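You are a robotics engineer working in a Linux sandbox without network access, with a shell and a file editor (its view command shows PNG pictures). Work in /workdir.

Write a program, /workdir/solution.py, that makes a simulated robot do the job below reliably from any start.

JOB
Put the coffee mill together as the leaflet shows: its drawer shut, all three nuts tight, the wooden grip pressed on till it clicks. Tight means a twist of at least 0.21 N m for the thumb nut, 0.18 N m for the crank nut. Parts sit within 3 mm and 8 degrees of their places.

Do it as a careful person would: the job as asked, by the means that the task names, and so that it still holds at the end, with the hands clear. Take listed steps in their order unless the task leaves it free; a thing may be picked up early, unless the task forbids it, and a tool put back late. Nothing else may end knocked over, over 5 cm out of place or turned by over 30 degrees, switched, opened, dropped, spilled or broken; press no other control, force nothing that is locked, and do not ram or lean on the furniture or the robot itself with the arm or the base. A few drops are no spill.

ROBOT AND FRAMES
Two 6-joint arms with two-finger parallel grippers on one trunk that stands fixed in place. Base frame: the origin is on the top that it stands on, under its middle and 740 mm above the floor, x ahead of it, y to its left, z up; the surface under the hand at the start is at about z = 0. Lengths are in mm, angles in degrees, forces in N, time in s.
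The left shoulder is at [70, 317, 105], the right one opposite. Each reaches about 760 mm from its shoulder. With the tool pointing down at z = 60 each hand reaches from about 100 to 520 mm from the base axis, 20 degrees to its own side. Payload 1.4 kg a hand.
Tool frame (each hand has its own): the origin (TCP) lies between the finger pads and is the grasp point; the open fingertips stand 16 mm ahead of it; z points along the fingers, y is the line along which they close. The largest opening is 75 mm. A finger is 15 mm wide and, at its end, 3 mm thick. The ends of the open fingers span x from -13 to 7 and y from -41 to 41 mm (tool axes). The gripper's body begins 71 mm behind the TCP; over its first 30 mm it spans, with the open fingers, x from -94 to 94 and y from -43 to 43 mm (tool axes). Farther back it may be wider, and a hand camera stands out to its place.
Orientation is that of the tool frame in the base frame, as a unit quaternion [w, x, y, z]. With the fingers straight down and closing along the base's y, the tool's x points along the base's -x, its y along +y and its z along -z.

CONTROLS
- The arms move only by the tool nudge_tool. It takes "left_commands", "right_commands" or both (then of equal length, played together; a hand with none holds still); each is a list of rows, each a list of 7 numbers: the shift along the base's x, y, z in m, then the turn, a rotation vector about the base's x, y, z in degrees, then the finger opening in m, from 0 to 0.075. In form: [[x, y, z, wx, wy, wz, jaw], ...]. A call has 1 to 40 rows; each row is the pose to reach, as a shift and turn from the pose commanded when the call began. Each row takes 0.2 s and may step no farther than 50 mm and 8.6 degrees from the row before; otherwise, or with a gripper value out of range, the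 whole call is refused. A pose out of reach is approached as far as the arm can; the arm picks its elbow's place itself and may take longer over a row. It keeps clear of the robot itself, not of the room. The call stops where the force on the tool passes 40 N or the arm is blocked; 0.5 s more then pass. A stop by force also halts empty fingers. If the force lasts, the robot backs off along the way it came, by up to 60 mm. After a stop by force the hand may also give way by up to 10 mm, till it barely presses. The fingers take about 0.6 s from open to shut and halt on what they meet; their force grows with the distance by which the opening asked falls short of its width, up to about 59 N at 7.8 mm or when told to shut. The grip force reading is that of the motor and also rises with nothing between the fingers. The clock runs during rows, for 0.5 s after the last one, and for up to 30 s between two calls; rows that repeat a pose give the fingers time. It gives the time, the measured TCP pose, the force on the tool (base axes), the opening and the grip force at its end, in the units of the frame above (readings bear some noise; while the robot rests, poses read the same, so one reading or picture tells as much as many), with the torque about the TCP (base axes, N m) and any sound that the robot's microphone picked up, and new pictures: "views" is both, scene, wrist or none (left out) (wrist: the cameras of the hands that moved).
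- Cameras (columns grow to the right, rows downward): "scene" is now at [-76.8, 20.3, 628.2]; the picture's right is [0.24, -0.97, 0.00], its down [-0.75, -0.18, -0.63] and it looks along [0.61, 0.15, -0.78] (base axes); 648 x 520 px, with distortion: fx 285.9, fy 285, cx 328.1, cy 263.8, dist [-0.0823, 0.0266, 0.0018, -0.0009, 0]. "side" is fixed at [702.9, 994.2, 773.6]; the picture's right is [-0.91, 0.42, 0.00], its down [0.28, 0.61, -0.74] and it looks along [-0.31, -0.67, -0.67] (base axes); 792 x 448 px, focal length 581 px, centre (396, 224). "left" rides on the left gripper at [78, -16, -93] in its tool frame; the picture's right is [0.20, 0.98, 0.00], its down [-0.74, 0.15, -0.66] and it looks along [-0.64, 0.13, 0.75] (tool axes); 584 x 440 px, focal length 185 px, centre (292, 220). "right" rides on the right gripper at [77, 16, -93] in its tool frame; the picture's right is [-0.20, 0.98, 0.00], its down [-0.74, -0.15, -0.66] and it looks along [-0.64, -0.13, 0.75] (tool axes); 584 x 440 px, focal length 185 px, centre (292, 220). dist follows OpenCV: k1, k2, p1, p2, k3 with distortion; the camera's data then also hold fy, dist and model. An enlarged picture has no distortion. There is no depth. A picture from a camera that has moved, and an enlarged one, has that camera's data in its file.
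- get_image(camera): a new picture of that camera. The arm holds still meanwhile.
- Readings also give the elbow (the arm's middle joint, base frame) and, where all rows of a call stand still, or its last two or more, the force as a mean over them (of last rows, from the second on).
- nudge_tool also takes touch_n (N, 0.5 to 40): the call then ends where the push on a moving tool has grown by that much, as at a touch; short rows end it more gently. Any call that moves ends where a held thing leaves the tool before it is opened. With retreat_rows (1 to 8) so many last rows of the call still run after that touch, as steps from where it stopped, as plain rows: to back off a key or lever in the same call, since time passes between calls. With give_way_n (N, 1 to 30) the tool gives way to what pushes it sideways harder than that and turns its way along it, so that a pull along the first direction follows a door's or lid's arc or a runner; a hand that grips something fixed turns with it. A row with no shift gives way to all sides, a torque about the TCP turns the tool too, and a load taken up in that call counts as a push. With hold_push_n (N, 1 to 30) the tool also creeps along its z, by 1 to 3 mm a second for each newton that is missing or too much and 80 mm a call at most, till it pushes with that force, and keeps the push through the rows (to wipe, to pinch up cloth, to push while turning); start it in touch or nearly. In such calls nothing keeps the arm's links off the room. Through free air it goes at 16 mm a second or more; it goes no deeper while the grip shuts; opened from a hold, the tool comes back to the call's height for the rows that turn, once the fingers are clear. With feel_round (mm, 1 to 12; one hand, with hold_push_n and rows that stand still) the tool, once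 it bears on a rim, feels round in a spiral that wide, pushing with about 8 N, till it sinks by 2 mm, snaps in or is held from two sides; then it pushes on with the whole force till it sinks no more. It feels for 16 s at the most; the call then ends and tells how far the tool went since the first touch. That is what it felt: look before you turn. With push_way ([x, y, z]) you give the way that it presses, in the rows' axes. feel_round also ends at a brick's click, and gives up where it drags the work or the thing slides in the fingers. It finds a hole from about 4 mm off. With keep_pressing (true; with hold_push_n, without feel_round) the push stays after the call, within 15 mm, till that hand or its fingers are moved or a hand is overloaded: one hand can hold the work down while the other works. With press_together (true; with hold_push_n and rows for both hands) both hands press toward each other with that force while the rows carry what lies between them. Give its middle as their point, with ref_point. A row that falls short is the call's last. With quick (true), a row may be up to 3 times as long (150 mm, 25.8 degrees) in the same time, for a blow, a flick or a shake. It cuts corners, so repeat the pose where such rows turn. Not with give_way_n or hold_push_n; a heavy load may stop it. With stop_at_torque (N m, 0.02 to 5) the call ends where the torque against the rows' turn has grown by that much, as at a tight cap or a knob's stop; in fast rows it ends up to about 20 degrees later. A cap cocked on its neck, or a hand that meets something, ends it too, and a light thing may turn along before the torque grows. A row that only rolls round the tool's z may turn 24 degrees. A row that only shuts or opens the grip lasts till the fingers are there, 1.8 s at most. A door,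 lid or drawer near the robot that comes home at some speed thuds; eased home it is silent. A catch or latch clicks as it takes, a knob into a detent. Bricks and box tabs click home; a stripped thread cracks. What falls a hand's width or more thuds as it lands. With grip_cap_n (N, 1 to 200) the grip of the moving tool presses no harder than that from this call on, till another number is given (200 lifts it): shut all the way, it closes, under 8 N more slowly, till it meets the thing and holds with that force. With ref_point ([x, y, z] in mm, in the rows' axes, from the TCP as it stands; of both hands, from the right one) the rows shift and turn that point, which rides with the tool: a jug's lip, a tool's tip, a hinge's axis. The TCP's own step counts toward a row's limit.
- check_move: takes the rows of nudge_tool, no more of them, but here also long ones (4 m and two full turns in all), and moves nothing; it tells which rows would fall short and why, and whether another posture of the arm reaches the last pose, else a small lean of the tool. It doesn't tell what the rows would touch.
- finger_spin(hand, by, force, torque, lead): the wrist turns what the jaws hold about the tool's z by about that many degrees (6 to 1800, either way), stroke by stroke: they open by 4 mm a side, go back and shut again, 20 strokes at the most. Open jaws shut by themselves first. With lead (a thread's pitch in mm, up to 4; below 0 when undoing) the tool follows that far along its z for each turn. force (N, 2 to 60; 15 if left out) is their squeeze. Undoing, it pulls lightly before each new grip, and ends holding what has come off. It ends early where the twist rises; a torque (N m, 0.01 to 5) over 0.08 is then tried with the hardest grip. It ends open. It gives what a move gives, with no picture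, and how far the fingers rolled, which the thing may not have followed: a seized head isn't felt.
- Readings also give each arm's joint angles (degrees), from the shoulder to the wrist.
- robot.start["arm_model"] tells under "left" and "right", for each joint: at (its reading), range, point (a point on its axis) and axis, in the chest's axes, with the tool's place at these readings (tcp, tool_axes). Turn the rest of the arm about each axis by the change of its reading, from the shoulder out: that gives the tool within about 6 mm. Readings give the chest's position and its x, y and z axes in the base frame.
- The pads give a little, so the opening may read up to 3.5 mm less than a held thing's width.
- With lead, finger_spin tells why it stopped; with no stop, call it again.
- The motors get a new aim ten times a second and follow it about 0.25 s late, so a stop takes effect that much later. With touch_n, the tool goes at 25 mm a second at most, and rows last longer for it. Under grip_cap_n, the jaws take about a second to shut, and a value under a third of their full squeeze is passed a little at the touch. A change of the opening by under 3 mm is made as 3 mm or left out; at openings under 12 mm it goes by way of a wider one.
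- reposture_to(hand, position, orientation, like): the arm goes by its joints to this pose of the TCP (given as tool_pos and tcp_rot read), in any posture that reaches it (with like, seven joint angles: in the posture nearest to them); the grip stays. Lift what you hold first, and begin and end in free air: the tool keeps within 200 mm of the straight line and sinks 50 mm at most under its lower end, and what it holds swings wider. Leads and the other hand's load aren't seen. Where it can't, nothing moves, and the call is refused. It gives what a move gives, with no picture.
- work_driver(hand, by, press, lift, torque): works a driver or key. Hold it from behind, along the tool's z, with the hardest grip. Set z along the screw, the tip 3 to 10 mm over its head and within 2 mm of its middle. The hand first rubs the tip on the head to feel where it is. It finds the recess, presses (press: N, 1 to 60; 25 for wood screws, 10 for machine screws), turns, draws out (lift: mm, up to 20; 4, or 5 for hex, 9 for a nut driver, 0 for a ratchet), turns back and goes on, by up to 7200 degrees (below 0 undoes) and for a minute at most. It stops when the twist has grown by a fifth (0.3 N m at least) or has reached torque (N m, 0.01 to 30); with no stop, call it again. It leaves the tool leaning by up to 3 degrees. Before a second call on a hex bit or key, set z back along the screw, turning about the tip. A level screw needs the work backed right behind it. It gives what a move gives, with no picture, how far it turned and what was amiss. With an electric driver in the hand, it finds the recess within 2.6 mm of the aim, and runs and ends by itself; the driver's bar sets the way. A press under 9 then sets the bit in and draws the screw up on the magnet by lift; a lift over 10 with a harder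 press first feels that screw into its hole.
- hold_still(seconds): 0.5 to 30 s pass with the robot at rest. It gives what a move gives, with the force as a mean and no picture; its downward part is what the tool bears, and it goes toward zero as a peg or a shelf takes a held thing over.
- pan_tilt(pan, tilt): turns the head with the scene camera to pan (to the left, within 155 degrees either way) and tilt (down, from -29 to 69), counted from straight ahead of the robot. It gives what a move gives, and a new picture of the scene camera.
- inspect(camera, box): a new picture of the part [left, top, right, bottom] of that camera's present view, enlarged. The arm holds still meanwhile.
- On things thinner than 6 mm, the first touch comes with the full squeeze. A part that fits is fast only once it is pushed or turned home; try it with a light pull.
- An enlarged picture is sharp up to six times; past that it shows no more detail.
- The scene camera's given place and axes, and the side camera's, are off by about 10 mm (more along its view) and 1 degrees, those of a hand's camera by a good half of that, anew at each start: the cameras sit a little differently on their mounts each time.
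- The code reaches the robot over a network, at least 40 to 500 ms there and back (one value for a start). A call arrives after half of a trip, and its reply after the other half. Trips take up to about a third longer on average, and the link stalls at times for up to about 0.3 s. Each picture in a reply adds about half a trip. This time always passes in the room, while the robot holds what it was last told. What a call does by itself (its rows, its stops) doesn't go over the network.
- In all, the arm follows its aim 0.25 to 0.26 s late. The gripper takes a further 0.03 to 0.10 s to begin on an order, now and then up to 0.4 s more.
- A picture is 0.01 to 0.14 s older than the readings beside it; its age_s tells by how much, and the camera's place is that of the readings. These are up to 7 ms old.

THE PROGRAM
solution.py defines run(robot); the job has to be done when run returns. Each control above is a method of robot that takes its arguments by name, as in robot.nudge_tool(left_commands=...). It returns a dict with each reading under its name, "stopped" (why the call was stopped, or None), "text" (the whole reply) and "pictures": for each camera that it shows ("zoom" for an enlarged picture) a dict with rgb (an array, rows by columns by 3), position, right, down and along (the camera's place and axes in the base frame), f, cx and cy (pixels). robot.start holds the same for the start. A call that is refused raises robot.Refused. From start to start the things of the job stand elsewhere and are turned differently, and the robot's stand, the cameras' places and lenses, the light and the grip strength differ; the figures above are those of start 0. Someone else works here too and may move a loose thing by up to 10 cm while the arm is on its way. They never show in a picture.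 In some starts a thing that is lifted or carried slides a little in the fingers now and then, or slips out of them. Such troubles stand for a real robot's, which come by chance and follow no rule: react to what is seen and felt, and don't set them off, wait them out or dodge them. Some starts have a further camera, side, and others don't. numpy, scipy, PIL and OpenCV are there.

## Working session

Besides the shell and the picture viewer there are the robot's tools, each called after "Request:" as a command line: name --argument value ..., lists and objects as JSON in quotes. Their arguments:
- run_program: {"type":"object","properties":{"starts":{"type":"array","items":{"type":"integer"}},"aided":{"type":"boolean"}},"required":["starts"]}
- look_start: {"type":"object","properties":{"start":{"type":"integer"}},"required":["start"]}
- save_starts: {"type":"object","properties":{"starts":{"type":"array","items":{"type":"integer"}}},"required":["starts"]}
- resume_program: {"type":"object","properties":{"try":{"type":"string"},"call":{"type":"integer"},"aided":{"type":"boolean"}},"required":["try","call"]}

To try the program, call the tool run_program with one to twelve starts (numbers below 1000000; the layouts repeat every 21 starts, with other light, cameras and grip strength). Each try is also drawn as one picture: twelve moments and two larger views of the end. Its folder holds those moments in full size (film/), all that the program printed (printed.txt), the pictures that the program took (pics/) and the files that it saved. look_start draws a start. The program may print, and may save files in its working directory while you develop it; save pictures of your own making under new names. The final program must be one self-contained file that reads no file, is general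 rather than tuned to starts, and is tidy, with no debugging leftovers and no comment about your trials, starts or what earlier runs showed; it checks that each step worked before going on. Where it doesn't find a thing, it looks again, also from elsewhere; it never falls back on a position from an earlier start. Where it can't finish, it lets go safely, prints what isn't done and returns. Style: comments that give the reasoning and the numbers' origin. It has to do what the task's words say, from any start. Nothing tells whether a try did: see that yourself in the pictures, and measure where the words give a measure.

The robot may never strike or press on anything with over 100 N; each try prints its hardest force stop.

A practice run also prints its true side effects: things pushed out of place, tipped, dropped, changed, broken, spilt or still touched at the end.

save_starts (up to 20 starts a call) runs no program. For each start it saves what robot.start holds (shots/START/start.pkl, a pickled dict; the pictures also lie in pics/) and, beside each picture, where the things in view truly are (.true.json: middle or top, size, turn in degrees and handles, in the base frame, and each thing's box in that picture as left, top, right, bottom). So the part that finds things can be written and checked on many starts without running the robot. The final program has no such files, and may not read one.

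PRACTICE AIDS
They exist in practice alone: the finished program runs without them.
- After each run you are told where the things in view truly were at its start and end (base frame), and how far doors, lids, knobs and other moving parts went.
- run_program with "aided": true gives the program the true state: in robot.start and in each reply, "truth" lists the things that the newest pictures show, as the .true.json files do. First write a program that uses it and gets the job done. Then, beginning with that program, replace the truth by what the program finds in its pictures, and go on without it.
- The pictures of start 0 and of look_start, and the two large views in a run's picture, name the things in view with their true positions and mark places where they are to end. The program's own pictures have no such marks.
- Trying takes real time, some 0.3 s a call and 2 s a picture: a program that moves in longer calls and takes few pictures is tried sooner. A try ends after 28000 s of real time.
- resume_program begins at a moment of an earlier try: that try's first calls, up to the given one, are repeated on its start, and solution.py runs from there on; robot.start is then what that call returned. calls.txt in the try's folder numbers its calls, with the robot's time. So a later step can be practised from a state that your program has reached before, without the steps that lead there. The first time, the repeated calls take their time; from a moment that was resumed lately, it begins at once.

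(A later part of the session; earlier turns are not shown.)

```bash
cd /workdir && cat src/m_mill.py
```

```text
# --------------------------------------------------------------------------------------
# Putting the mill together. Each step may be begun again after any trouble.
# --------------------------------------------------------------------------------------

class Thread:
    """A nut runs down freely for about `turns` turns. It is then tightened to `torque` N m."""

    def __init__(self, pitch, turns, torque):
        self.pitch, self.turns, self.torque = pitch, turns, torque


# Over 0.55 N m a thumb nut would turn the case. The crank nut takes up to 0.25 just to level the crank.
THREADS = {THUMB_NUT: Thread(1.25, 6.1, 0.30), CRANK_NUT: Thread(1.0, 6.4, 0.33)}


class Mill(Hands):
    def seated(self, kind, stud=None):
        """The part of this kind that is on the mill, or on that stud; else None."""
        return next((thing for thing in self.things if thing.kind is kind and thing.seat is not None
                     and (stud is None or thing.seat[0, 3] * stud > 0)), None)

    @property
    def crank(self):
        """The way that the crank points, in the case's frame."""
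        return yaw_of(self.the(CRANK).seat)

    def feel_in(self, arm, P):
        """Lower the held part to where it is let go; P is its pose when seated. The wrist is too soft
        to slide a part about, so it is dabbed down where the hole most likely is, and each miss rules
        out what lies around. Gives P as it was felt."""
        kind, fitting = arm.held.kind, FITTINGS[arm.held.kind]
        ticks = np.arange(-20, 21) * 0.35
        grid = np.stack(np.meshgrid(ticks, ticks, 0, indexing="ij"), -1)[:, :, 0]
        offsets, higher = grid @ rz(heading(arm.T[:3, 1]) - 90).T, 0.0

        def tool(P, height):
            return shifted(P, (height + higher - fitting.seat) * Z) @ inv(arm.hold)

        def height():
            return arm.held.T[2, 3] - P[2, 3] + fitting.seat - higher

        for gate in fitting.gates:
            # The pads leave less doubt across the fingers than along them.
            belief = (1 + ((grid / (4.5 if kind is SPINDLE else 3, 1.8, 1)) ** 2).sum(2)) ** -3
            floor = max(gate - 7, fitting.release)
            for dab, twist in enumerate(itertools.cycle(fitting.twists if gate == fitting.gates[-1] else (0,))):
                landed = offsets.reshape(-1, 3)[ndimage.gaussian_filter(belief, fitting.capture / 0.7).argmax()]
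                aim = shifted(P, landed) @ flat(0, 0, twist)
                if dab or gate == fitting.gates[0]:
                    # Coming from above, the joints have taken up their play before the last step.
                    arm.line(tool(aim, gate + 8), tool(aim, gate + 3), speed=40, rest=1)
                    self.settle(arm, tool(aim, gate + 3), max(0.5, fitting.capture / 2.5), 3)
                    landed = (arm.held.T - P)[:3, 3] * (1, 1, 0)
                if self.sink(arm, tool(aim, gate - 3)):
                    self.sink(arm, tool(aim, floor))
                self.check_grip(arm)
                if height() < floor + 2.2:
                    break
                if dab == 17:
                    raise Trouble(f"the {kind.name} doesn't go on")
                belief *= 1 - 0.85 * np.exp(-(((offsets - landed) ** 2).sum(2) / fitting.capture ** 2) ** 2)
                higher = min(higher + max(height() - gate, 0), 4)
                arm.line(tool(aim, gate + 5), speed=40)
            P = aim
        if floor > fitting.release:
            self.sink(arm, tool(P, fitting.release), 40)
        # A ring that binds in the fingers' hold runs down once it is let go; lifting it would pull the spindle out.
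        if height() > fitting.release + 3 and kind not in (WASHER, CONE, SLEEVE, GRIND_RING, LOCK_RING):
            raise Trouble(f"the {kind.name} sticks on its way")
        return P

    def rise(self, arm, by):
        arm.trim()
        while by > 5 and slack(arm.side, shifted(arm.aimed, by * Z)) < -3:
            by -= 3
        arm.line(shifted(arm.aimed, max(by, 1) * Z), speed=70, rest=1)

    def put_on(self, kind, find_ways):
        """Fetch a part, put it on and open the fingers. Gives the way in which that was done."""
        way, fitting = self.fetch(kind, find_ways), FITTINGS[kind]
        arm = self.arms[way.side]
        self.travel(arm, shifted(self.bearings.case() @ way.goal, (fitting.hover - fitting.seat) * Z) @ inv(arm.hold))
        arm.trim()
        self.check_hold(arm)
        if not self.find_case(arm.side):
            self.find_case("scene")
        P = self.bearings.case() @ way.goal
        if kind is SPINDLE:
            self.sight_tilt(arm)
        top = self.sight_spindle(arm.side) if kind in (CRANK, CRANK_NUT) else None
        if top is not None:
            P = pose(top + (fitting.seat - SPINDLE_TOP) * Z, P[:3, :3])
        if kind is GRIP:
            self.sight_crank(arm.side)
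            P = pose(apply(self.the(CRANK).T, (CRANK_THROW, 0, 10)), P[:3, :3])
        try:
            P = inv(self.bearings.case()) @ self.feel_in(arm, P)
        except Trouble:
            # It may sit otherwise in the fingers than it seems to. As no way has this grasp, it is put down and taken anew.
            arm.grasp, arm.held.tumbled = Grasp(arm.grasp.width, inv(arm.hold)), True
            self.rise(arm, fitting.hover - arm.held.T[2, 3])
            raise
        # A nut rests where its thread begins, and the grip where it begins to bind.
        self.let_go(arm, shifted(P, (fitting.release - fitting.seat) * Z) if kind in (*THREADS, GRIP) else pose(way.goal[:3, 3], P[:3, :3]))
        return way

    def fit(self, kind, find_ways=None):
        """Put on a part that needs no fastening, and see that it has got to its seat."""
        fitting = FITTINGS[kind]
        if not self.seated(kind):
            arm = self.arms[self.put_on(kind, find_ways or (lambda: self.fitting_ways(kind, self.bearings.case()))).side]
            self.rise(arm, fitting.hover - fitting.release)
            self.check_seat(self.seated(kind), arm)

    def check_seat(self, thing, arm):
        """See a part on its seat. Unseen it may just be hidden, unless it turns up on the table."""
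        if self.sight_seated(thing, arm.side, (1, 1, 2), (1, 1, 2)):
            return
        self.park(arm)
        if self.sight_seated(thing, "scene", (1, 1, 2), (1, 1, 2)):
            return
        thing.unsure = True
        self.search("scene", (thing.kind,), toppled=True)
        for other in [other for other in self.things if other.faint and other.loose]:
            self.confirm(other)
        thing.unsure = thing.kind not in self.missing()
        if thing.unsure:
            self.things.remove(thing)
            raise Trouble(f"the {thing.kind.name} has fallen off")

    def fit_crank(self):
        """Of the four ways in which it fits the spindle's square, the leaflet's is liked best,
        provided that the nut and the grip can then be put on."""
        C, first = self.bearings.case(), yaw_of(self.the(SPINDLE).seat)
        spans = {crank: self.crank_span(C, crank) for crank in wrap(first + np.arange(0, 360, 90))}
        worth = {crank: span / 4 + (span >= 50) * (100 + 100 * (abs(crank) < 45)) for crank, span in spans.items()}

        def find_ways():
            ways = []
            for crank, bonus in worth.items():
                for way in self.fitting_ways(CRANK, self.bearings.case(), [seat_of(CRANK, crank)]):
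                    way.score += bonus
                    ways.append(way)
            return ranked(ways)

        self.fit(CRANK, find_ways)

    def set_crank(self, seat):
        grip = self.seated(GRIP)
        if grip:
            grip.seat = seat @ inv(self.the(CRANK).seat) @ grip.seat
        self.the(CRANK).seat = seat

    def sight_crank(self, name):
        """It turns freely, and droops by some 4 degrees until its nut is tight."""
        for turn in (5, 20):
            fit = self.sight_seated(self.the(CRANK), name, 1.0, (2, 2, turn))
            if fit:
                self.set_crank(inv(self.bearings.case()) @ fit.T)
                return True
        return False

    def reach_crank(self, way):
        """Bring the open fingers around the crank's pin or grip. Gives the arm."""
        arm, point, self.under_way = self.arms[way.side], way.grasp.tool[:3, 3], way
        T = way.goal @ way.grasp.tool
        self.travel(arm, T @ pose((0, 0, -40)), max(way.grasp.opening, 34))
        self.sight_crank(arm.side)
        moved = apply(self.the(CRANK).T, point) - T[:3, 3]
        if norm(moved) > 18:
            raise Trouble("the crank has turned")
        self.come_in(arm, shifted(T, moved), shifted(T, moved) @ pose((0, 0, -25)))
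        return arm

    def leave_crank(self, arm, opening):
        arm.grip(max(opening, 34))
        arm.line(arm.aimed @ pose((0, 0, -35)), speed=70, rest=1)
        arm.trim()

    def swing_crank(self, goals, before):
        """Turn the crank till it points the nearest of these ways."""
        for _ in range(8):
            turns = sorted((wrap(goal - self.crank) for goal in goals), key=abs)
            if abs(turns[0]) < 4:
                return
            grasps = KNOB_GRASPS if self.seated(GRIP) else PIN_GRASPS
            way = next(filter(None, (self.swing_way(self.crank, turn, grasps, before) for turn in turns)), None)
            if way is None:
                break
            self.begin(way)
            arm = self.reach_crank(way)
            self.close_on(arm, way.grasp, CRANK.name, arm.aimed @ pose((0, 0, -35)))
            droop = (arm.aimed - way.goal @ way.grasp.tool)[2, 3] * Z
            try:
                arm.line(*(shifted(T, droop) for T in way.extra), speed=70, rest=1)
                self.set_crank(flat(0, 0, way.turn) @ self.the(CRANK).seat)
            finally:
                self.leave_crank(arm, way.grasp.opening)
            self.sight_crank(arm.side)
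        raise Trouble("the crank can't be turned to where it is wanted")

    def square_up(self, arm, way):
        """Bring the held pin to where it should be, which also stands the spindle upright."""
        C = self.bearings.case()
        seat = seat_of(CRANK, yaw_of(inv(C) @ way.goal))
        T = shifted(arm.aimed, (C @ seat @ way.grasp.tool - arm.aimed)[:3, 3] * (1, 1, 0))
        arm.line(T, speed=20, rest=1)
        self.set_crank(seat)

    def screw(self, nut, way, helper=None):
        """Turn a nut clockwise, stroke by stroke, till it is tight. The open fingers are around it."""
        arm, thread, fitting = self.arms[way.side], THREADS[nut.kind], FITTINGS[nut.kind]
        width, end = way.grasp.width, way.extra / 2
        P, angle, stalled = pose(nut.T[:3, 3], (self.bearings.case() @ way.goal)[:3, :3]), 0.0, False

        def arc(first, last, step):
            # The hand sinks with the thread, and bears down by up to 0.7 mm more so that the thread takes.
            turns = np.linspace(first, last, math.ceil(abs(last - first) / step) + 1)
            return [arm.command_for(P @ flat(0, 0, turn, (turn - end) / way.extra * (sinking + 0.7)) @ way.grasp.tool) for turn in turns]

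        limit = nut.turned + 360 * (thread.turns + 3)
        while nut.turned < limit:
            sinking = min(thread.pitch * way.extra / 360, P[2, 3] - fitting.seat)
            arm.play([arm.aim] * 2 + arc(angle, end, 17)[1:] + arc(end, end, 1), width + 9, quick=True)
            arm.trim(0.7)
            back, jaws = arc(end, end, 1) * 3, [width + 9, width - 9, width - 9]
            if nut.turned + way.extra < 360 * (thread.turns - 0.8):
                forth, tight = arc(end, -end, 15)[1:], False
                arm.play(back + forth, jaws + [width - 9] * len(forth), quick=True)
            else:
                # A stop comes 0.25 s late, in which the torque grows by 0.016 N m a degree; so these strokes are slow.
                arm.play(back, jaws, quick=True)
                tight = bool(arm.play(arc(end, end - 36, 3)[1:] if stalled else arc(end, -end, 7)[1:], stop_at_torque=thread.torque)["stopped"])
            if abs(arm.gap - width + 1) > 3.5:
                raise Trouble(f"the fingers lost the {nut.kind.name}")
            angle = yaw_of(inv(P) @ arm.T @ inv(way.grasp.tool))
            nut.turned += end - angle
            self.stroked(nut, arm, helper, tight, angle)
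            # It is tight when a fresh grip can't take it any farther either.
            if tight and stalled:
                return
            stalled = tight
            # Where the nut has drawn the hand, there its axis lies.
            P = shifted(P, 0.4 * (arm.T - arm.aimed)[:3, 3] * (1, 1, 0) - sinking * (end - angle) / way.extra * Z)
            nut.seat[2, 3] = P[2, 3]
            # The nut levels the crank, which lifts its pin; the other hand goes along.
            if helper and abs((helper.T - helper.aimed)[2, 3]) > 1.2:
                helper.play([shifted(helper.aim, (helper.T - helper.aimed)[2, 3] * Z)])
        raise Trouble(f"the {nut.kind.name} doesn't get tight")

    def stroked(self, *a):
        pass

    def fasten(self, kind, find_ways, stud=None):
        """Put a nut on and tighten it."""
        def middle():
            return pose(self.seated(kind, stud).T[:3, 3], (self.bearings.case() @ way.goal)[:3, :3]) @ way.grasp.tool

        if self.seated(kind, stud):
            way = best(find_ways())
            if way is None or way.blockers:
                raise Trouble(f"no hand can turn the {kind.name}")
            arm, T = self.begin(way), middle()
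            self.travel(arm, shifted(T, 22 * Z), way.grasp.opening)
            self.come_in(arm, T, shifted(T, 12 * Z))
        else:
            way = self.put_on(kind, find_ways)
        arm, nut, helper = self.arms[way.side], self.seated(kind, stud), None
        try:
            if way.helper:
                helper = self.reach_crank(way.helper)
                self.close_on(helper, way.helper.grasp, CRANK.name, helper.aimed @ pose((0, 0, -35)))
                self.square_up(helper, way.helper)
                nut.seat[:2, 3] = 0
            self.under_way = way
            self.screw(nut, way, helper)
            nut.seat[2, 3] = FITTINGS[kind].seat
        finally:
            arm.trim()
            arm.grip(way.grasp.width + 10)
            arm.line(middle(), speed=200)
            self.rise(arm, 24)
            if helper and helper.jaw == 0:
                self.leave_crank(helper, 34)
            self.check_seat(nut, arm)

    def fasten_thumb_nut(self, stud):
        self.fasten(THUMB_NUT, lambda: self.thumb_nut_ways(self.bearings.case(), stud), stud)

    def turn_crank_till(self, suits, before):
        """Swing the crank, unless it points a way that suits already."""
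        if not suits(self.crank):
            nearest = sorted(self.crank + np.arange(-165, 181, 15), key=lambda crank: abs(crank - self.crank))
            # A way suits only with 15 degrees to spare, since the swing isn't exact.
            goals = list(itertools.islice((crank for crank in nearest if suits(crank) and suits(crank + 15 * np.sign(crank - self.crank))), 1))
            if goals:
                self.swing_crank([goals[0] + 7 * np.sign(goals[0] - self.crank)], before)

    def fasten_crank_nut(self):
        def find_ways(crank=None):
            # The nut's twist takes the crank some 2 degrees along, in spite of the hand that holds it.
            square = self.crank - wrap(self.crank - 2, 90)
            cranks = [crank] if crank is not None else [square] * (abs(square - self.crank) < 10) + [self.crank]
            return next(filter(None, (self.crank_nut_ways(self.bearings.case(), crank) for crank in cranks)), [])

        self.sight_crank("scene")
        if not any(arm.held for arm in self.arms.values()):
            self.turn_crank_till(find_ways, CRANK_NUT)
        self.fasten(CRANK_NUT, find_ways)

    def fit_grip(self):
        """The soft wrist can't press it on, so the jaws squeeze it down against the crank's underside."""
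        self.sight_crank("scene")
        if not self.seated(GRIP):
            if not any(arm.held for arm in self.arms.values()):
                self.turn_crank_till(lambda crank: self.grip_ways(self.bearings.case(), crank), GRIP)
            arm = self.arms[self.put_on(GRIP, lambda: self.grip_ways(self.bearings.case(), self.crank)).side]
            self.rise(arm, 30)
        way = best(self.crank_grasp_ways(self.bearings.case(), self.crank, SQUEEZES, None))
        if way is None:
            raise Trouble("no hand can press the grip on")
        self.begin(way)
        arm = self.reach_crank(way)
        try:
            clicked = re.search("click|snap", arm.play([arm.aim] * 5, 0)["text"])
            height = arm.gap
        finally:
            self.leave_crank(arm, 75)
        if not clicked and abs(height - way.grasp.width + 1) > 1.5:
            raise Trouble("the grip doesn't click home")
        self.the(GRIP).seat = seat_of(GRIP, self.crank)

    def insert_drawer(self):
        """Its back end is set on the plinth's ledge, which is level with the opening's floor, and pushed in."""
        if self.seated(DRAWER):
            return
        way = self.fetch(DRAWER, lambda: self.drawer_ways(self.bearings.case()))
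        arm = self.arms[way.side]

        def tool(aside, out, up):
            return self.bearings.case() @ DRAWER_SEAT @ pose((aside, -out, up)) @ inv(arm.hold)

        self.travel(arm, tool(0, 104, 30))
        arm.trim()
        self.check_hold(arm)
        if not self.find_case(arm.side):
            self.find_case("scene")
        # It may hang a little askew in the fingers, so the ledge is felt for.
        arm.line(tool(0, 104, 6), speed=40)
        self.sink(arm, tool(0, 104, -2))
        ledge = arm.held.T[2, 3] - DRAWER_SEAT[2, 3]
        # The opening leaves 2.8 mm on either side, and 4.6 above.
        for aside, up in ((0, 2), (2.5, 2), (-2.5, 2), (0, 4.5), (0, -0.5), (5, 2), (-5, 2)):
            up += ledge
            arm.line(tool(aside, 104, up + 2), tool(aside, 104, up), speed=40, rest=1)
            self.settle(arm, tool(aside, 104, up), 0.9, 2)
            for out in (90, 82, way.extra):
                T = tool(aside, out, up if out > 80 else max(up / 2, 0))
                arm.line(T, speed=35, rest=1)
                if abs((T - arm.T)[:3, 3] @ self.bearings.case()[:3, 1]) > 4.5:
                    break
            else:
                self.check_grip(arm)
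                # More than half out, it tips over the plinth's edge till its back end meets the opening's top.
                self.let_go(arm, turned(DRAWER_SEAT @ pose((0, -way.extra, 0)), 4.5 * (way.extra > 50) * X, vec(0, -79.7, 14)))
                arm.line(backed_off(arm.aimed, 35), speed=70, rest=1)
                arm.trim()
                return
            arm.line(tool(aside, 104, up + 1), speed=40)
        self.rise(arm, 30)
        raise Trouble("the drawer doesn't go in")

    def sight_drawer(self, *names):
        """Measure how far it stands out, with the first of these cameras that sees both it and the case."""
        drawer = self.the(DRAWER)
        for name in filter(self.find_case, names):
            for out in (4, 18):
                fit = self.sight_seated(drawer, name, (2, out, 1.2), (2, 0.3, 1.5))
                if fit:
                    drawer.seat = inv(self.bearings.case()) @ fit.T
                    return True
        return False

    @property
    def drawer_out(self):
        return (DRAWER_SEAT - self.the(DRAWER).seat)[1, 3]

    def shut_drawer(self):
        drawer = self.the(DRAWER)
        way = best(self.shutting_ways(self.bearings.case(), self.drawer_out))
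        if way is None:
            raise Trouble("no hand can shut the drawer")
        for _ in range(4):
            if way.blockers:
                self.clear(way)
                way.blockers = Judge(self).in_the_way(way.balls)[0]
        arm, grasp = self.begin(way), way.grasp
        # Shut fingers come down 5 mm before the knob.
        at_knob = pose((0, 0 if grasp.width else -5, 0)) @ grasp.tool
        self.travel(arm, backed_off(drawer.T @ at_knob, 35), grasp.opening)
        self.sight_drawer(arm.side, "scene")
        T, out = pose(apply(drawer.T, at_knob[:3, 3]), (self.bearings.case() @ at_knob)[:3, :3]), self.drawer_out
        self.come_in(arm, T, backed_off(T, 18))
        # It is lifted level first. 3 mm past its place takes up the joints' friction and doesn't yet move the case.
        level, near, home = (self.bearings.case() @ DRAWER_SEAT @ pose((0, -left, 1)) @ grasp.tool for left in (out, min(out, 6), -3))
        try:
            # A hard grip would wedge it in its opening, and push the case away.
            if grasp.width:
                self.close_on(arm, grasp, "drawer's knob", grip_cap_n=14)
            arm.line(level, near, speed=40)
            arm.line(home, speed=15, rest=2)
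            drawer.seat = DRAWER_SEAT
        finally:
            arm.grip(grasp.opening, grip_cap_n=200)
            arm.line(backed_off(shifted(arm.T, -3 * self.bearings.case()[:3, 1]), 35), speed=60, rest=1)
        # Unseen, it counts as shut only if it was nearly so before this push.
        if self.drawer_out > 1.8 if self.sight_drawer(arm.side, "scene") else out > 5:
            raise Trouble("the drawer isn't home")

    def check_drawer(self):
        self.park()
        if self.sight_drawer("scene") and self.drawer_out > 2.2:
            self.shut_drawer()

    def recover(self):
        """After a trouble: take fresh readings, give up for lost what has left the fingers, and see whether the case was nudged."""
        for arm in self.arms.values():
            arm.trim()
            arm.play([arm.aim])
            if arm.held and arm.gap < arm.grasp.width - 4.5:
                self.things.remove(arm.held)
                arm.held = None
                self.robot.hold_still(seconds=5)        # round parts roll on for some seconds
        if any(thing.seat is not None for thing in self.things):
            self.find_case("scene")

    def insist(self, step, *arguments):
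        """Try a step up to ten times; a move that the controller turned down counts a third.
        A way that went wrong is liked less after that."""
        troubles = bars = 0
        for arm in self.arms.values():
            arm.barred = []
        while True:
            self.under_way = None
            try:
                if troubles:
                    self.recover()
                if step != self.survey:
                    self.check_things()
                while True:
                    try:
                        return step(*arguments)
                    except Barred as bar:
                        self.troubled(bar)
                        bars += 1
                        if bars > 100:
                            raise
            except Exception as trouble:        # a fit or a plan may also fail numerically, and work from the next picture
                print(f"Trouble: {trouble}")
                self.troubled(trouble)
                turned_down = "meet the robot" in str(trouble) and not isinstance(trouble, Barred)
                troubles += 1 / 3 if turned_down else 1
                if troubles >= 10:
                    raise
                if self.under_way:
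                    self.shunned.append((self.under_way.side, self.under_way.tool, math.inf if self.under_way.tight and turned_down else 6))

    def troubled(self, trouble):
        pass

    def steps(self):
        def mill(span, cranks=(0,)):
            return lambda C: self.suits_mill(C, span, cranks)

        def both(C):
            return self.suits_drawer(C) and mill(70)(C)

        # A slide isn't exact, so it aims at something to spare. The leaflet has the crank over the right-hand thumb nut.
        other_cranks = (0, 90, 180, 270)
        return [("find the parts", self.survey),
                ("make way for the drawer", self.place_case, (both, self.suits_drawer)),
                ("put the drawer in", self.insert_drawer),
                ("shut the drawer", self.shut_drawer),
                ("bring the case within reach", self.place_case, (mill(70), mill(50)), (mill(70, other_cranks), mill(50, other_cranks))),
                *((f"put the {kind.name} on", self.fit, kind) for kind in (BURR, SPINDLE, WASHER, CONE, SLEEVE, HOPPER)),
                ("tighten the first thumb nut", self.fasten_thumb_nut, -STUD_OUT),
                ("tighten the second thumb nut", self.fasten_thumb_nut, STUD_OUT),
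                *((f"put the {kind.name} on", self.fit, kind) for kind in (COVER, GRIND_RING, LOCK_RING)),
                ("put the crank arm on", self.fit_crank),
                ("tighten the crank nut", self.fasten_crank_nut),
                ("press the wooden grip on", self.fit_grip),
                ("see that the drawer is still shut", self.check_drawer)]

    def stand_clear(self):
        """Put down whatever is held, and draw both hands back."""
        for arm in self.arms.values():
            try:
                self.recover()
                if arm.held:
                    self.put_away(arm)
                self.park(arm)
            except Exception as trouble:
                print(f"The {arm.side} hand couldn't be cleared: {trouble}")


def run(robot):
    mill = Mill(robot)
    steps = mill.steps()
    try:
        while steps:
            mill.insist(*steps[0][1:])
            print("Done:", steps.pop(0)[0])
    except Exception:
        print("Not done:", "; ".join(step[0] for step in steps))
    mill.stand_clear()
```

```bash
cd /workdir && cat src/l_hands.py
```

```text
# --------------------------------------------------------------------------------------
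# Taking, moving and putting down.
# --------------------------------------------------------------------------------------

class Hands(Planner):
    def __init__(self, robot):
        super().__init__(robot)
        self.under_way = None

    def begin(self, way):
        """Give the way's arm, with the other one out of its way."""
        arm, self.under_way = self.arms[way.side], way
        self.park(arm.other, avoid=way.balls)
        for T in way.tight:
            if not arm.may_reach(T, way.grasp.opening):
                self.shunned.append((way.side, T, math.inf))
                raise Barred("the arm would meet the robot")
        return arm

    def vet(self, way):
        """Find out whether a way is barred before anything is picked up for it."""
        if way.tight:
            self.begin(way)

    def settle(self, arm, T, within=0.45, tries=6):
        """The joints stick and stop some 0.5 mm off, at random; nudge them till the TCP is at T."""
        for _ in range(tries):
            if norm((T[:3, 3] - arm.T[:3, 3]) * (1, 1, 0.5)) < within:
                return
            arm.trim(0.7)
            arm.play([arm.command_for(T)] * 2)

    def sink(self, arm, T, speed=25):
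        """Lower the hand to T. Gives whether it got there: the joints' friction alone leaves it
        up to 1.2 mm short, and beyond that the arm bears on something with 3 N for each mm."""
        arm.line(T, speed=speed, rest=1)
        if 1.0 < arm.T[2, 3] - T[2, 3] < 2.0:
            arm.line(shifted(T, -1.5 * Z), speed=speed, rest=1)
        return arm.T[2, 3] - T[2, 3] < 1.0

    def come_in(self, arm, T, via):
        """The last of the way to a grasp, after the hand's droop has been made good."""
        arm.trim()
        barred = "would meet" in arm.line(via, T, speed=60, rest=1)["text"]
        # Friction alone leaves it up to 8 mm off, but then each nudge helps.
        before, off = 9.0, norm(arm.T[:3, 3] - T[:3, 3])
        while 0.9 < off < before - 1:
            self.settle(arm, T, 0.9, 1)
            before, off = off, norm(arm.T[:3, 3] - T[:3, 3])
        if off > 3.5:
            arm.line(via, speed=60)
            raise Trouble("the arm would meet the robot" if barred else "the fingers meet something")

    def close_on(self, arm, grasp, what, back=None, **options):
        """The pads give, so the opening reads about a millimetre under the width."""
        arm.grip(0, **options)
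        if abs(arm.gap - grasp.width + 1) > 3:
            arm.grip(grasp.opening)
            arm.line(backed_off(arm.aimed, 30) if back is None else back, speed=60)
            raise Trouble(f"the fingers missed the {what}")

    def approach(self, arm, thing, way, distance=40):
        """Come near a thing on the table and look at it. Gives the way's goal as the hand's camera has it."""
        self.travel(arm, backed_off(way.goal @ way.grasp.tool, distance), way.grasp.opening)
        before, seen = thing.T, self.sight_loose(thing, arm.side)
        if seen is None:
            self.forget(thing)
            raise Trouble(f"the {thing.kind.name} isn't where it was")
        T = levelled(thing.kind, seen[1].T, thing.T)
        thing.lying, thing.doubt = set_like(thing.kind, T, thing.T), 3.0
        distance, angle = apart(before, thing.lying)
        if distance > 20 + thing.kind.radius / 5 or angle > 15:
            raise Trouble(f"the {thing.kind.name} has been moved")
        return T @ inv(before) @ way.goal

    def take_thing(self, thing, way):
        arm, grasp = self.begin(way), way.grasp
        seen = self.approach(arm, thing, way)
        T = seen @ grasp.tool
        self.come_in(arm, T, backed_off(T, 20))
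        self.close_on(arm, grasp, thing.kind.name)
        # Closing, the pads have centred it between them.
        hold = inv(arm.T) @ seen
        arm.held, arm.grasp, thing.holder = thing, grasp, arm
        thing.tumbled, self.spindle_drawn = grasp.put is not None, self.spindle_drawn or thing.kind is SPINDLE
        arm.hold = shifted(hold, -(hold @ grasp.tool)[1, 3] * Y)
        arm.line(shifted(arm.aimed, 40 * Z) if thing.kind is SPINDLE else backed_off(arm.aimed, 32), speed=60, rest=1)
        arm.trim()
        self.check_hold(arm)

    @staticmethod
    def check_grip(arm):
        if arm.gap < arm.grasp.width - 4.5:
            raise Trouble(f"the {arm.held.kind.name} has slipped out")

    def check_hold(self, arm):
        """See that the thing is still in the fingers, and how."""
        self.check_grip(arm)
        return self.sight_held(arm) or self.sight_held(arm, slip=3)

    def let_go(self, arm, seat=None, more=10):
        thing = arm.held
        thing.seat, thing.holder, arm.held = seat, None, None
        arm.grip(min(75, arm.grasp.width + more))

    def put_down(self, way):
        arm = self.begin(way)
        thing = arm.held
        self.travel(arm, backed_off(way.goal @ inv(arm.hold), 30))
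        arm.trim()
        self.check_hold(arm)
        T = way.goal @ inv(arm.hold)
        arm.line(shifted(T, 5 * Z), speed=60)
        self.sink(arm, shifted(T, 0.5 * Z))
        thing.lying, thing.doubt = set_like(thing.kind, thing.T, landing(thing.kind, way.goal)), 3.0
        thing.tumbled |= bool(thing.kind.tips(way.goal)[0] > 1)
        self.let_go(arm, more=14)
        arm.line(backed_off(arm.aimed, 35), rest=1)
        arm.trim()
        if thing.tumbled:
            self.look_after(thing, arm)

    def look_after(self, thing, arm):
        """See where a thing has got to that was pushed, or left to tip."""
        thing.doubt = 10.0
        seen = self.sight_loose(thing, arm.side)
        if not seen:
            self.forget(thing)
            raise Trouble(f"the {thing.kind.name} was lost from sight")
        self.lay(thing, *seen)

    def rake(self, thing, way):
        """Draw or push a thing along the table, and see how far it has come."""
        arm = self.begin(way)
        T = self.approach(arm, thing, way, 30) @ way.grasp.tool
        arm.trim()
        arm.line(shifted(T, 8 * Z), speed=40, rest=1)
        self.settle(arm, shifted(T, 8 * Z), 0.7, 3)
        arm.line(T, speed=20, rest=1)
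        # The camera may be 3 mm off in height, so a fingertip that is over the thing goes on down till it is held up.
        hooked = gaps_to(thing.blocks(), np.array([(*apply(T, FINGER_TIP)[:2], 2, 0)])).min() < 0
        for _ in range(3):
            if hooked and arm.T[2, 3] - T[2, 3] < 3:
                T = shifted(T, -2 * Z)
                arm.line(T, speed=20, rest=1)
        arm.line(shifted(T, way.extra), speed=25)
        arm.line(backed_off(shifted(T, way.extra), 30), rest=1)
        thing.lying = shifted(thing.lying, way.extra / 2)
        thing.tumbled |= thing.kind in (CONE, SLEEVE)
        self.look_after(thing, arm)

    def clear(self, way, keep_out=None, depth=0):
        """Move the first loose thing out of a way."""
        if depth > 2:
            raise Trouble("too much is in the way")
        self.shift(way.blockers[0], (), way.balls if keep_out is None else np.vstack([way.balls, keep_out]), depth + 1)

    def shift(self, thing, wanted=(), keep_out=None, depth=0):
        """Make one move toward having a thing where a wanted way can take it, or else out of the way."""
        kind, judge = thing.kind, Judge(self, [thing])
        holds = judge.holds(kind, thing.T, moving_grasps(thing))
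        way = best(holds)
        if not way and not thing.toppled:
            way = min(norm(thing.middle - foot) for foot in ARM_FOOT.values()) > 560 and self.rake_way(thing)
            holds = [] if way else judge.holds(kind, thing.T, askew_grasps(kind))
        way = way or best(holds)
        slide = (not way or way.cramped and thing.slides) and best(self.slide_ways(thing))
        if slide and (not way or slide.leeway > way.leeway):
            way, holds = slide, []
        if way is None:
            raise Trouble(f"the {kind.name} is out of reach")
        if way.blockers:
            return self.clear(way, keep_out, depth)
        if not holds:
            return self.rake(thing, way)
        # The holds that leave it least tipped come first; a few of each arm's are enough to choose from.
        grades = {hold: kind.tips(hold.grasp.put)[0] // 12 if thing.toppled else 0 for hold in holds if not hold.blockers}
        for grade in sorted(set(grades.values())):
            few = [hold for side in SIDES for hold in [hold for hold in grades if hold.side == side and grades[hold] == grade][:4]]
            # Where one move can't do it, any other place and turn gives the next move a new chance.
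            plan = self.put_aside_way(thing, few, wanted, keep_out) or self.put_aside_way(thing, few, (), keep_out, 20 * bool(wanted))
            if plan:
                self.vet(plan[1])
                self.take_thing(thing, plan[0])
                return self.put_down(plan[1])
        raise Trouble(f"there is no room for the {kind.name}")

    def put_away(self, arm):
        """Put what the hand holds down on a free spot."""
        hold = Way(arm.side, Grasp(arm.grasp.width, inv(arm.hold)), None, 0, None, [])
        plan = self.put_aside_way(arm.held, [hold])
        if plan is None:
            raise Trouble(f"there is no room for the {arm.held.kind.name}")
        self.put_down(plan[1])

    def fetch(self, kind, find_ways):
        """Get a part into a hand such that one of the ways to put it on is open. Gives that way."""
        for _ in range(14):
            ways = find_ways()
            if not ways:
                raise Trouble(f"no hand can put the {kind.name} on")
            arm = next((arm for arm in self.arms.values() if arm.held), None)
            if arm:
                way = best(way for way in ways if way.side == arm.side and way.grasp is arm.grasp and arm.held.kind is kind)
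                if way:
                    self.begin(way)
                    return way
                self.put_away(arm)
            things = [thing for thing in self.things if thing.kind is kind and thing.seat is None]
            if ways[0].blockers and ways[0].blockers[0] not in things:
                self.clear(ways[0])
                continue
            # Putting it down and taking it anew is worth 12 points of a way's score.
            good = [way for way in ways if set(way.blockers) <= set(things) and (way.score > ways[0].score - 12 or kind is SPINDLE)]
            options = [(way.score + pick.score, thing, way, pick) for thing in things for judge in [Judge(self, [thing])]
                       for way in good for pick in judge.picks(kind, thing.T, way.side, way.grasp)[:1]]
            if options:
                _, thing, way, pick = max(options, key=lambda option: option[0])
                if not pick.blockers and not (pick.cramped and thing.slides):
                    self.vet(way)
                    self.take_thing(thing, pick)
                    self.begin(way)
                    return way
                if thing.in_block:
                    self.clear(pick)
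                    continue
            thing = min(things, key=lambda thing: norm(thing.middle - ARM_FOOT[ways[0].side]))
            if thing.in_block:
                raise Trouble("no hand reaches both the spindle and the case")
            self.shift(thing, [way for way in good if clears_table(kind.stances[0], way.grasp)][:6] or ways[:1])
        raise Trouble(f"the {kind.name} couldn't be brought to hand")

    def slide_case(self, way):
        """The case drags with some 12 N, which bends the soft wrist by 10 degrees. So it goes by short
        steps, each aimed past its goal by most of what the joints are lagging."""
        arm, grasp = self.begin(way), way.grasp
        self.travel(arm, shifted(self.bearings.case() @ grasp.tool, 35 * Z), grasp.opening)
        self.find_case(arm.side)
        T = self.bearings.case() @ grasp.tool
        self.come_in(arm, T, shifted(T, 15 * Z))
        self.close_on(arm, grasp, CASE.name)
        hold = inv(arm.T) @ self.bearings.case()
        try:
            for _ in range(70):
                now = arm.T @ hold
                now = flat(*now[:2, 3], yaw_of(now))
                self.bearings.forget_case(now, 6, 5)
                distance, angle = apart(now, way.goal)
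                if distance < 5 and angle < 3 or arm.gap < grasp.width - 6:
                    break
                wanted = solve_arm(arm.side, between(now, way.goal, min(1, 12 / (distance + 1e-6), 5 / (angle + 1e-6))) @ inv(hold))
                aimed = solve_arm(arm.side, arm.aim)
                if wanted is None or aimed is None:
                    break
                aim = forward(arm.side, aimed + 0.9 * (wanted - arm.true_q))
                arm.play([between(arm.aim, aim, share) for share in (1 / 3, 2 / 3, 1)], pressing=True)
        finally:
            arm.line(arm.T, rest=1)
            arm.grip(grasp.opening)
            arm.line(shifted(arm.aimed, 35 * Z), rest=1)
            arm.trim()
        if not self.find_case(arm.side):
            self.park(arm)
            if not self.find_case("scene"):
                raise Trouble("the case was lost from sight")

    def next_slide(self, needs):
        """`needs` pairs what a slide should aim at with what is enough, the best pair first.
        Gives the slide to make, or None if the case may stay."""
        for aim, enough in needs:
            if enough(self.bearings.case()):
                return None
            way = self.case_move(aim) or self.case_move(enough)
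            if way:
                return way
        raise Trouble("there is no place for the case at which the hands can work")

    def place_case(self, *needs):
        for _ in range(12):
            way = self.next_slide(needs)
            if way is None:
                return
            judge = Judge(self)
            for _ in range(12):
                way.blockers = judge.in_the_way(way.balls)[0]
                if not way.blockers:
                    self.slide_case(way)
                    break
                self.clear(way)
                judge = Judge(self)
        raise Trouble("the case couldn't be brought within reach")
```

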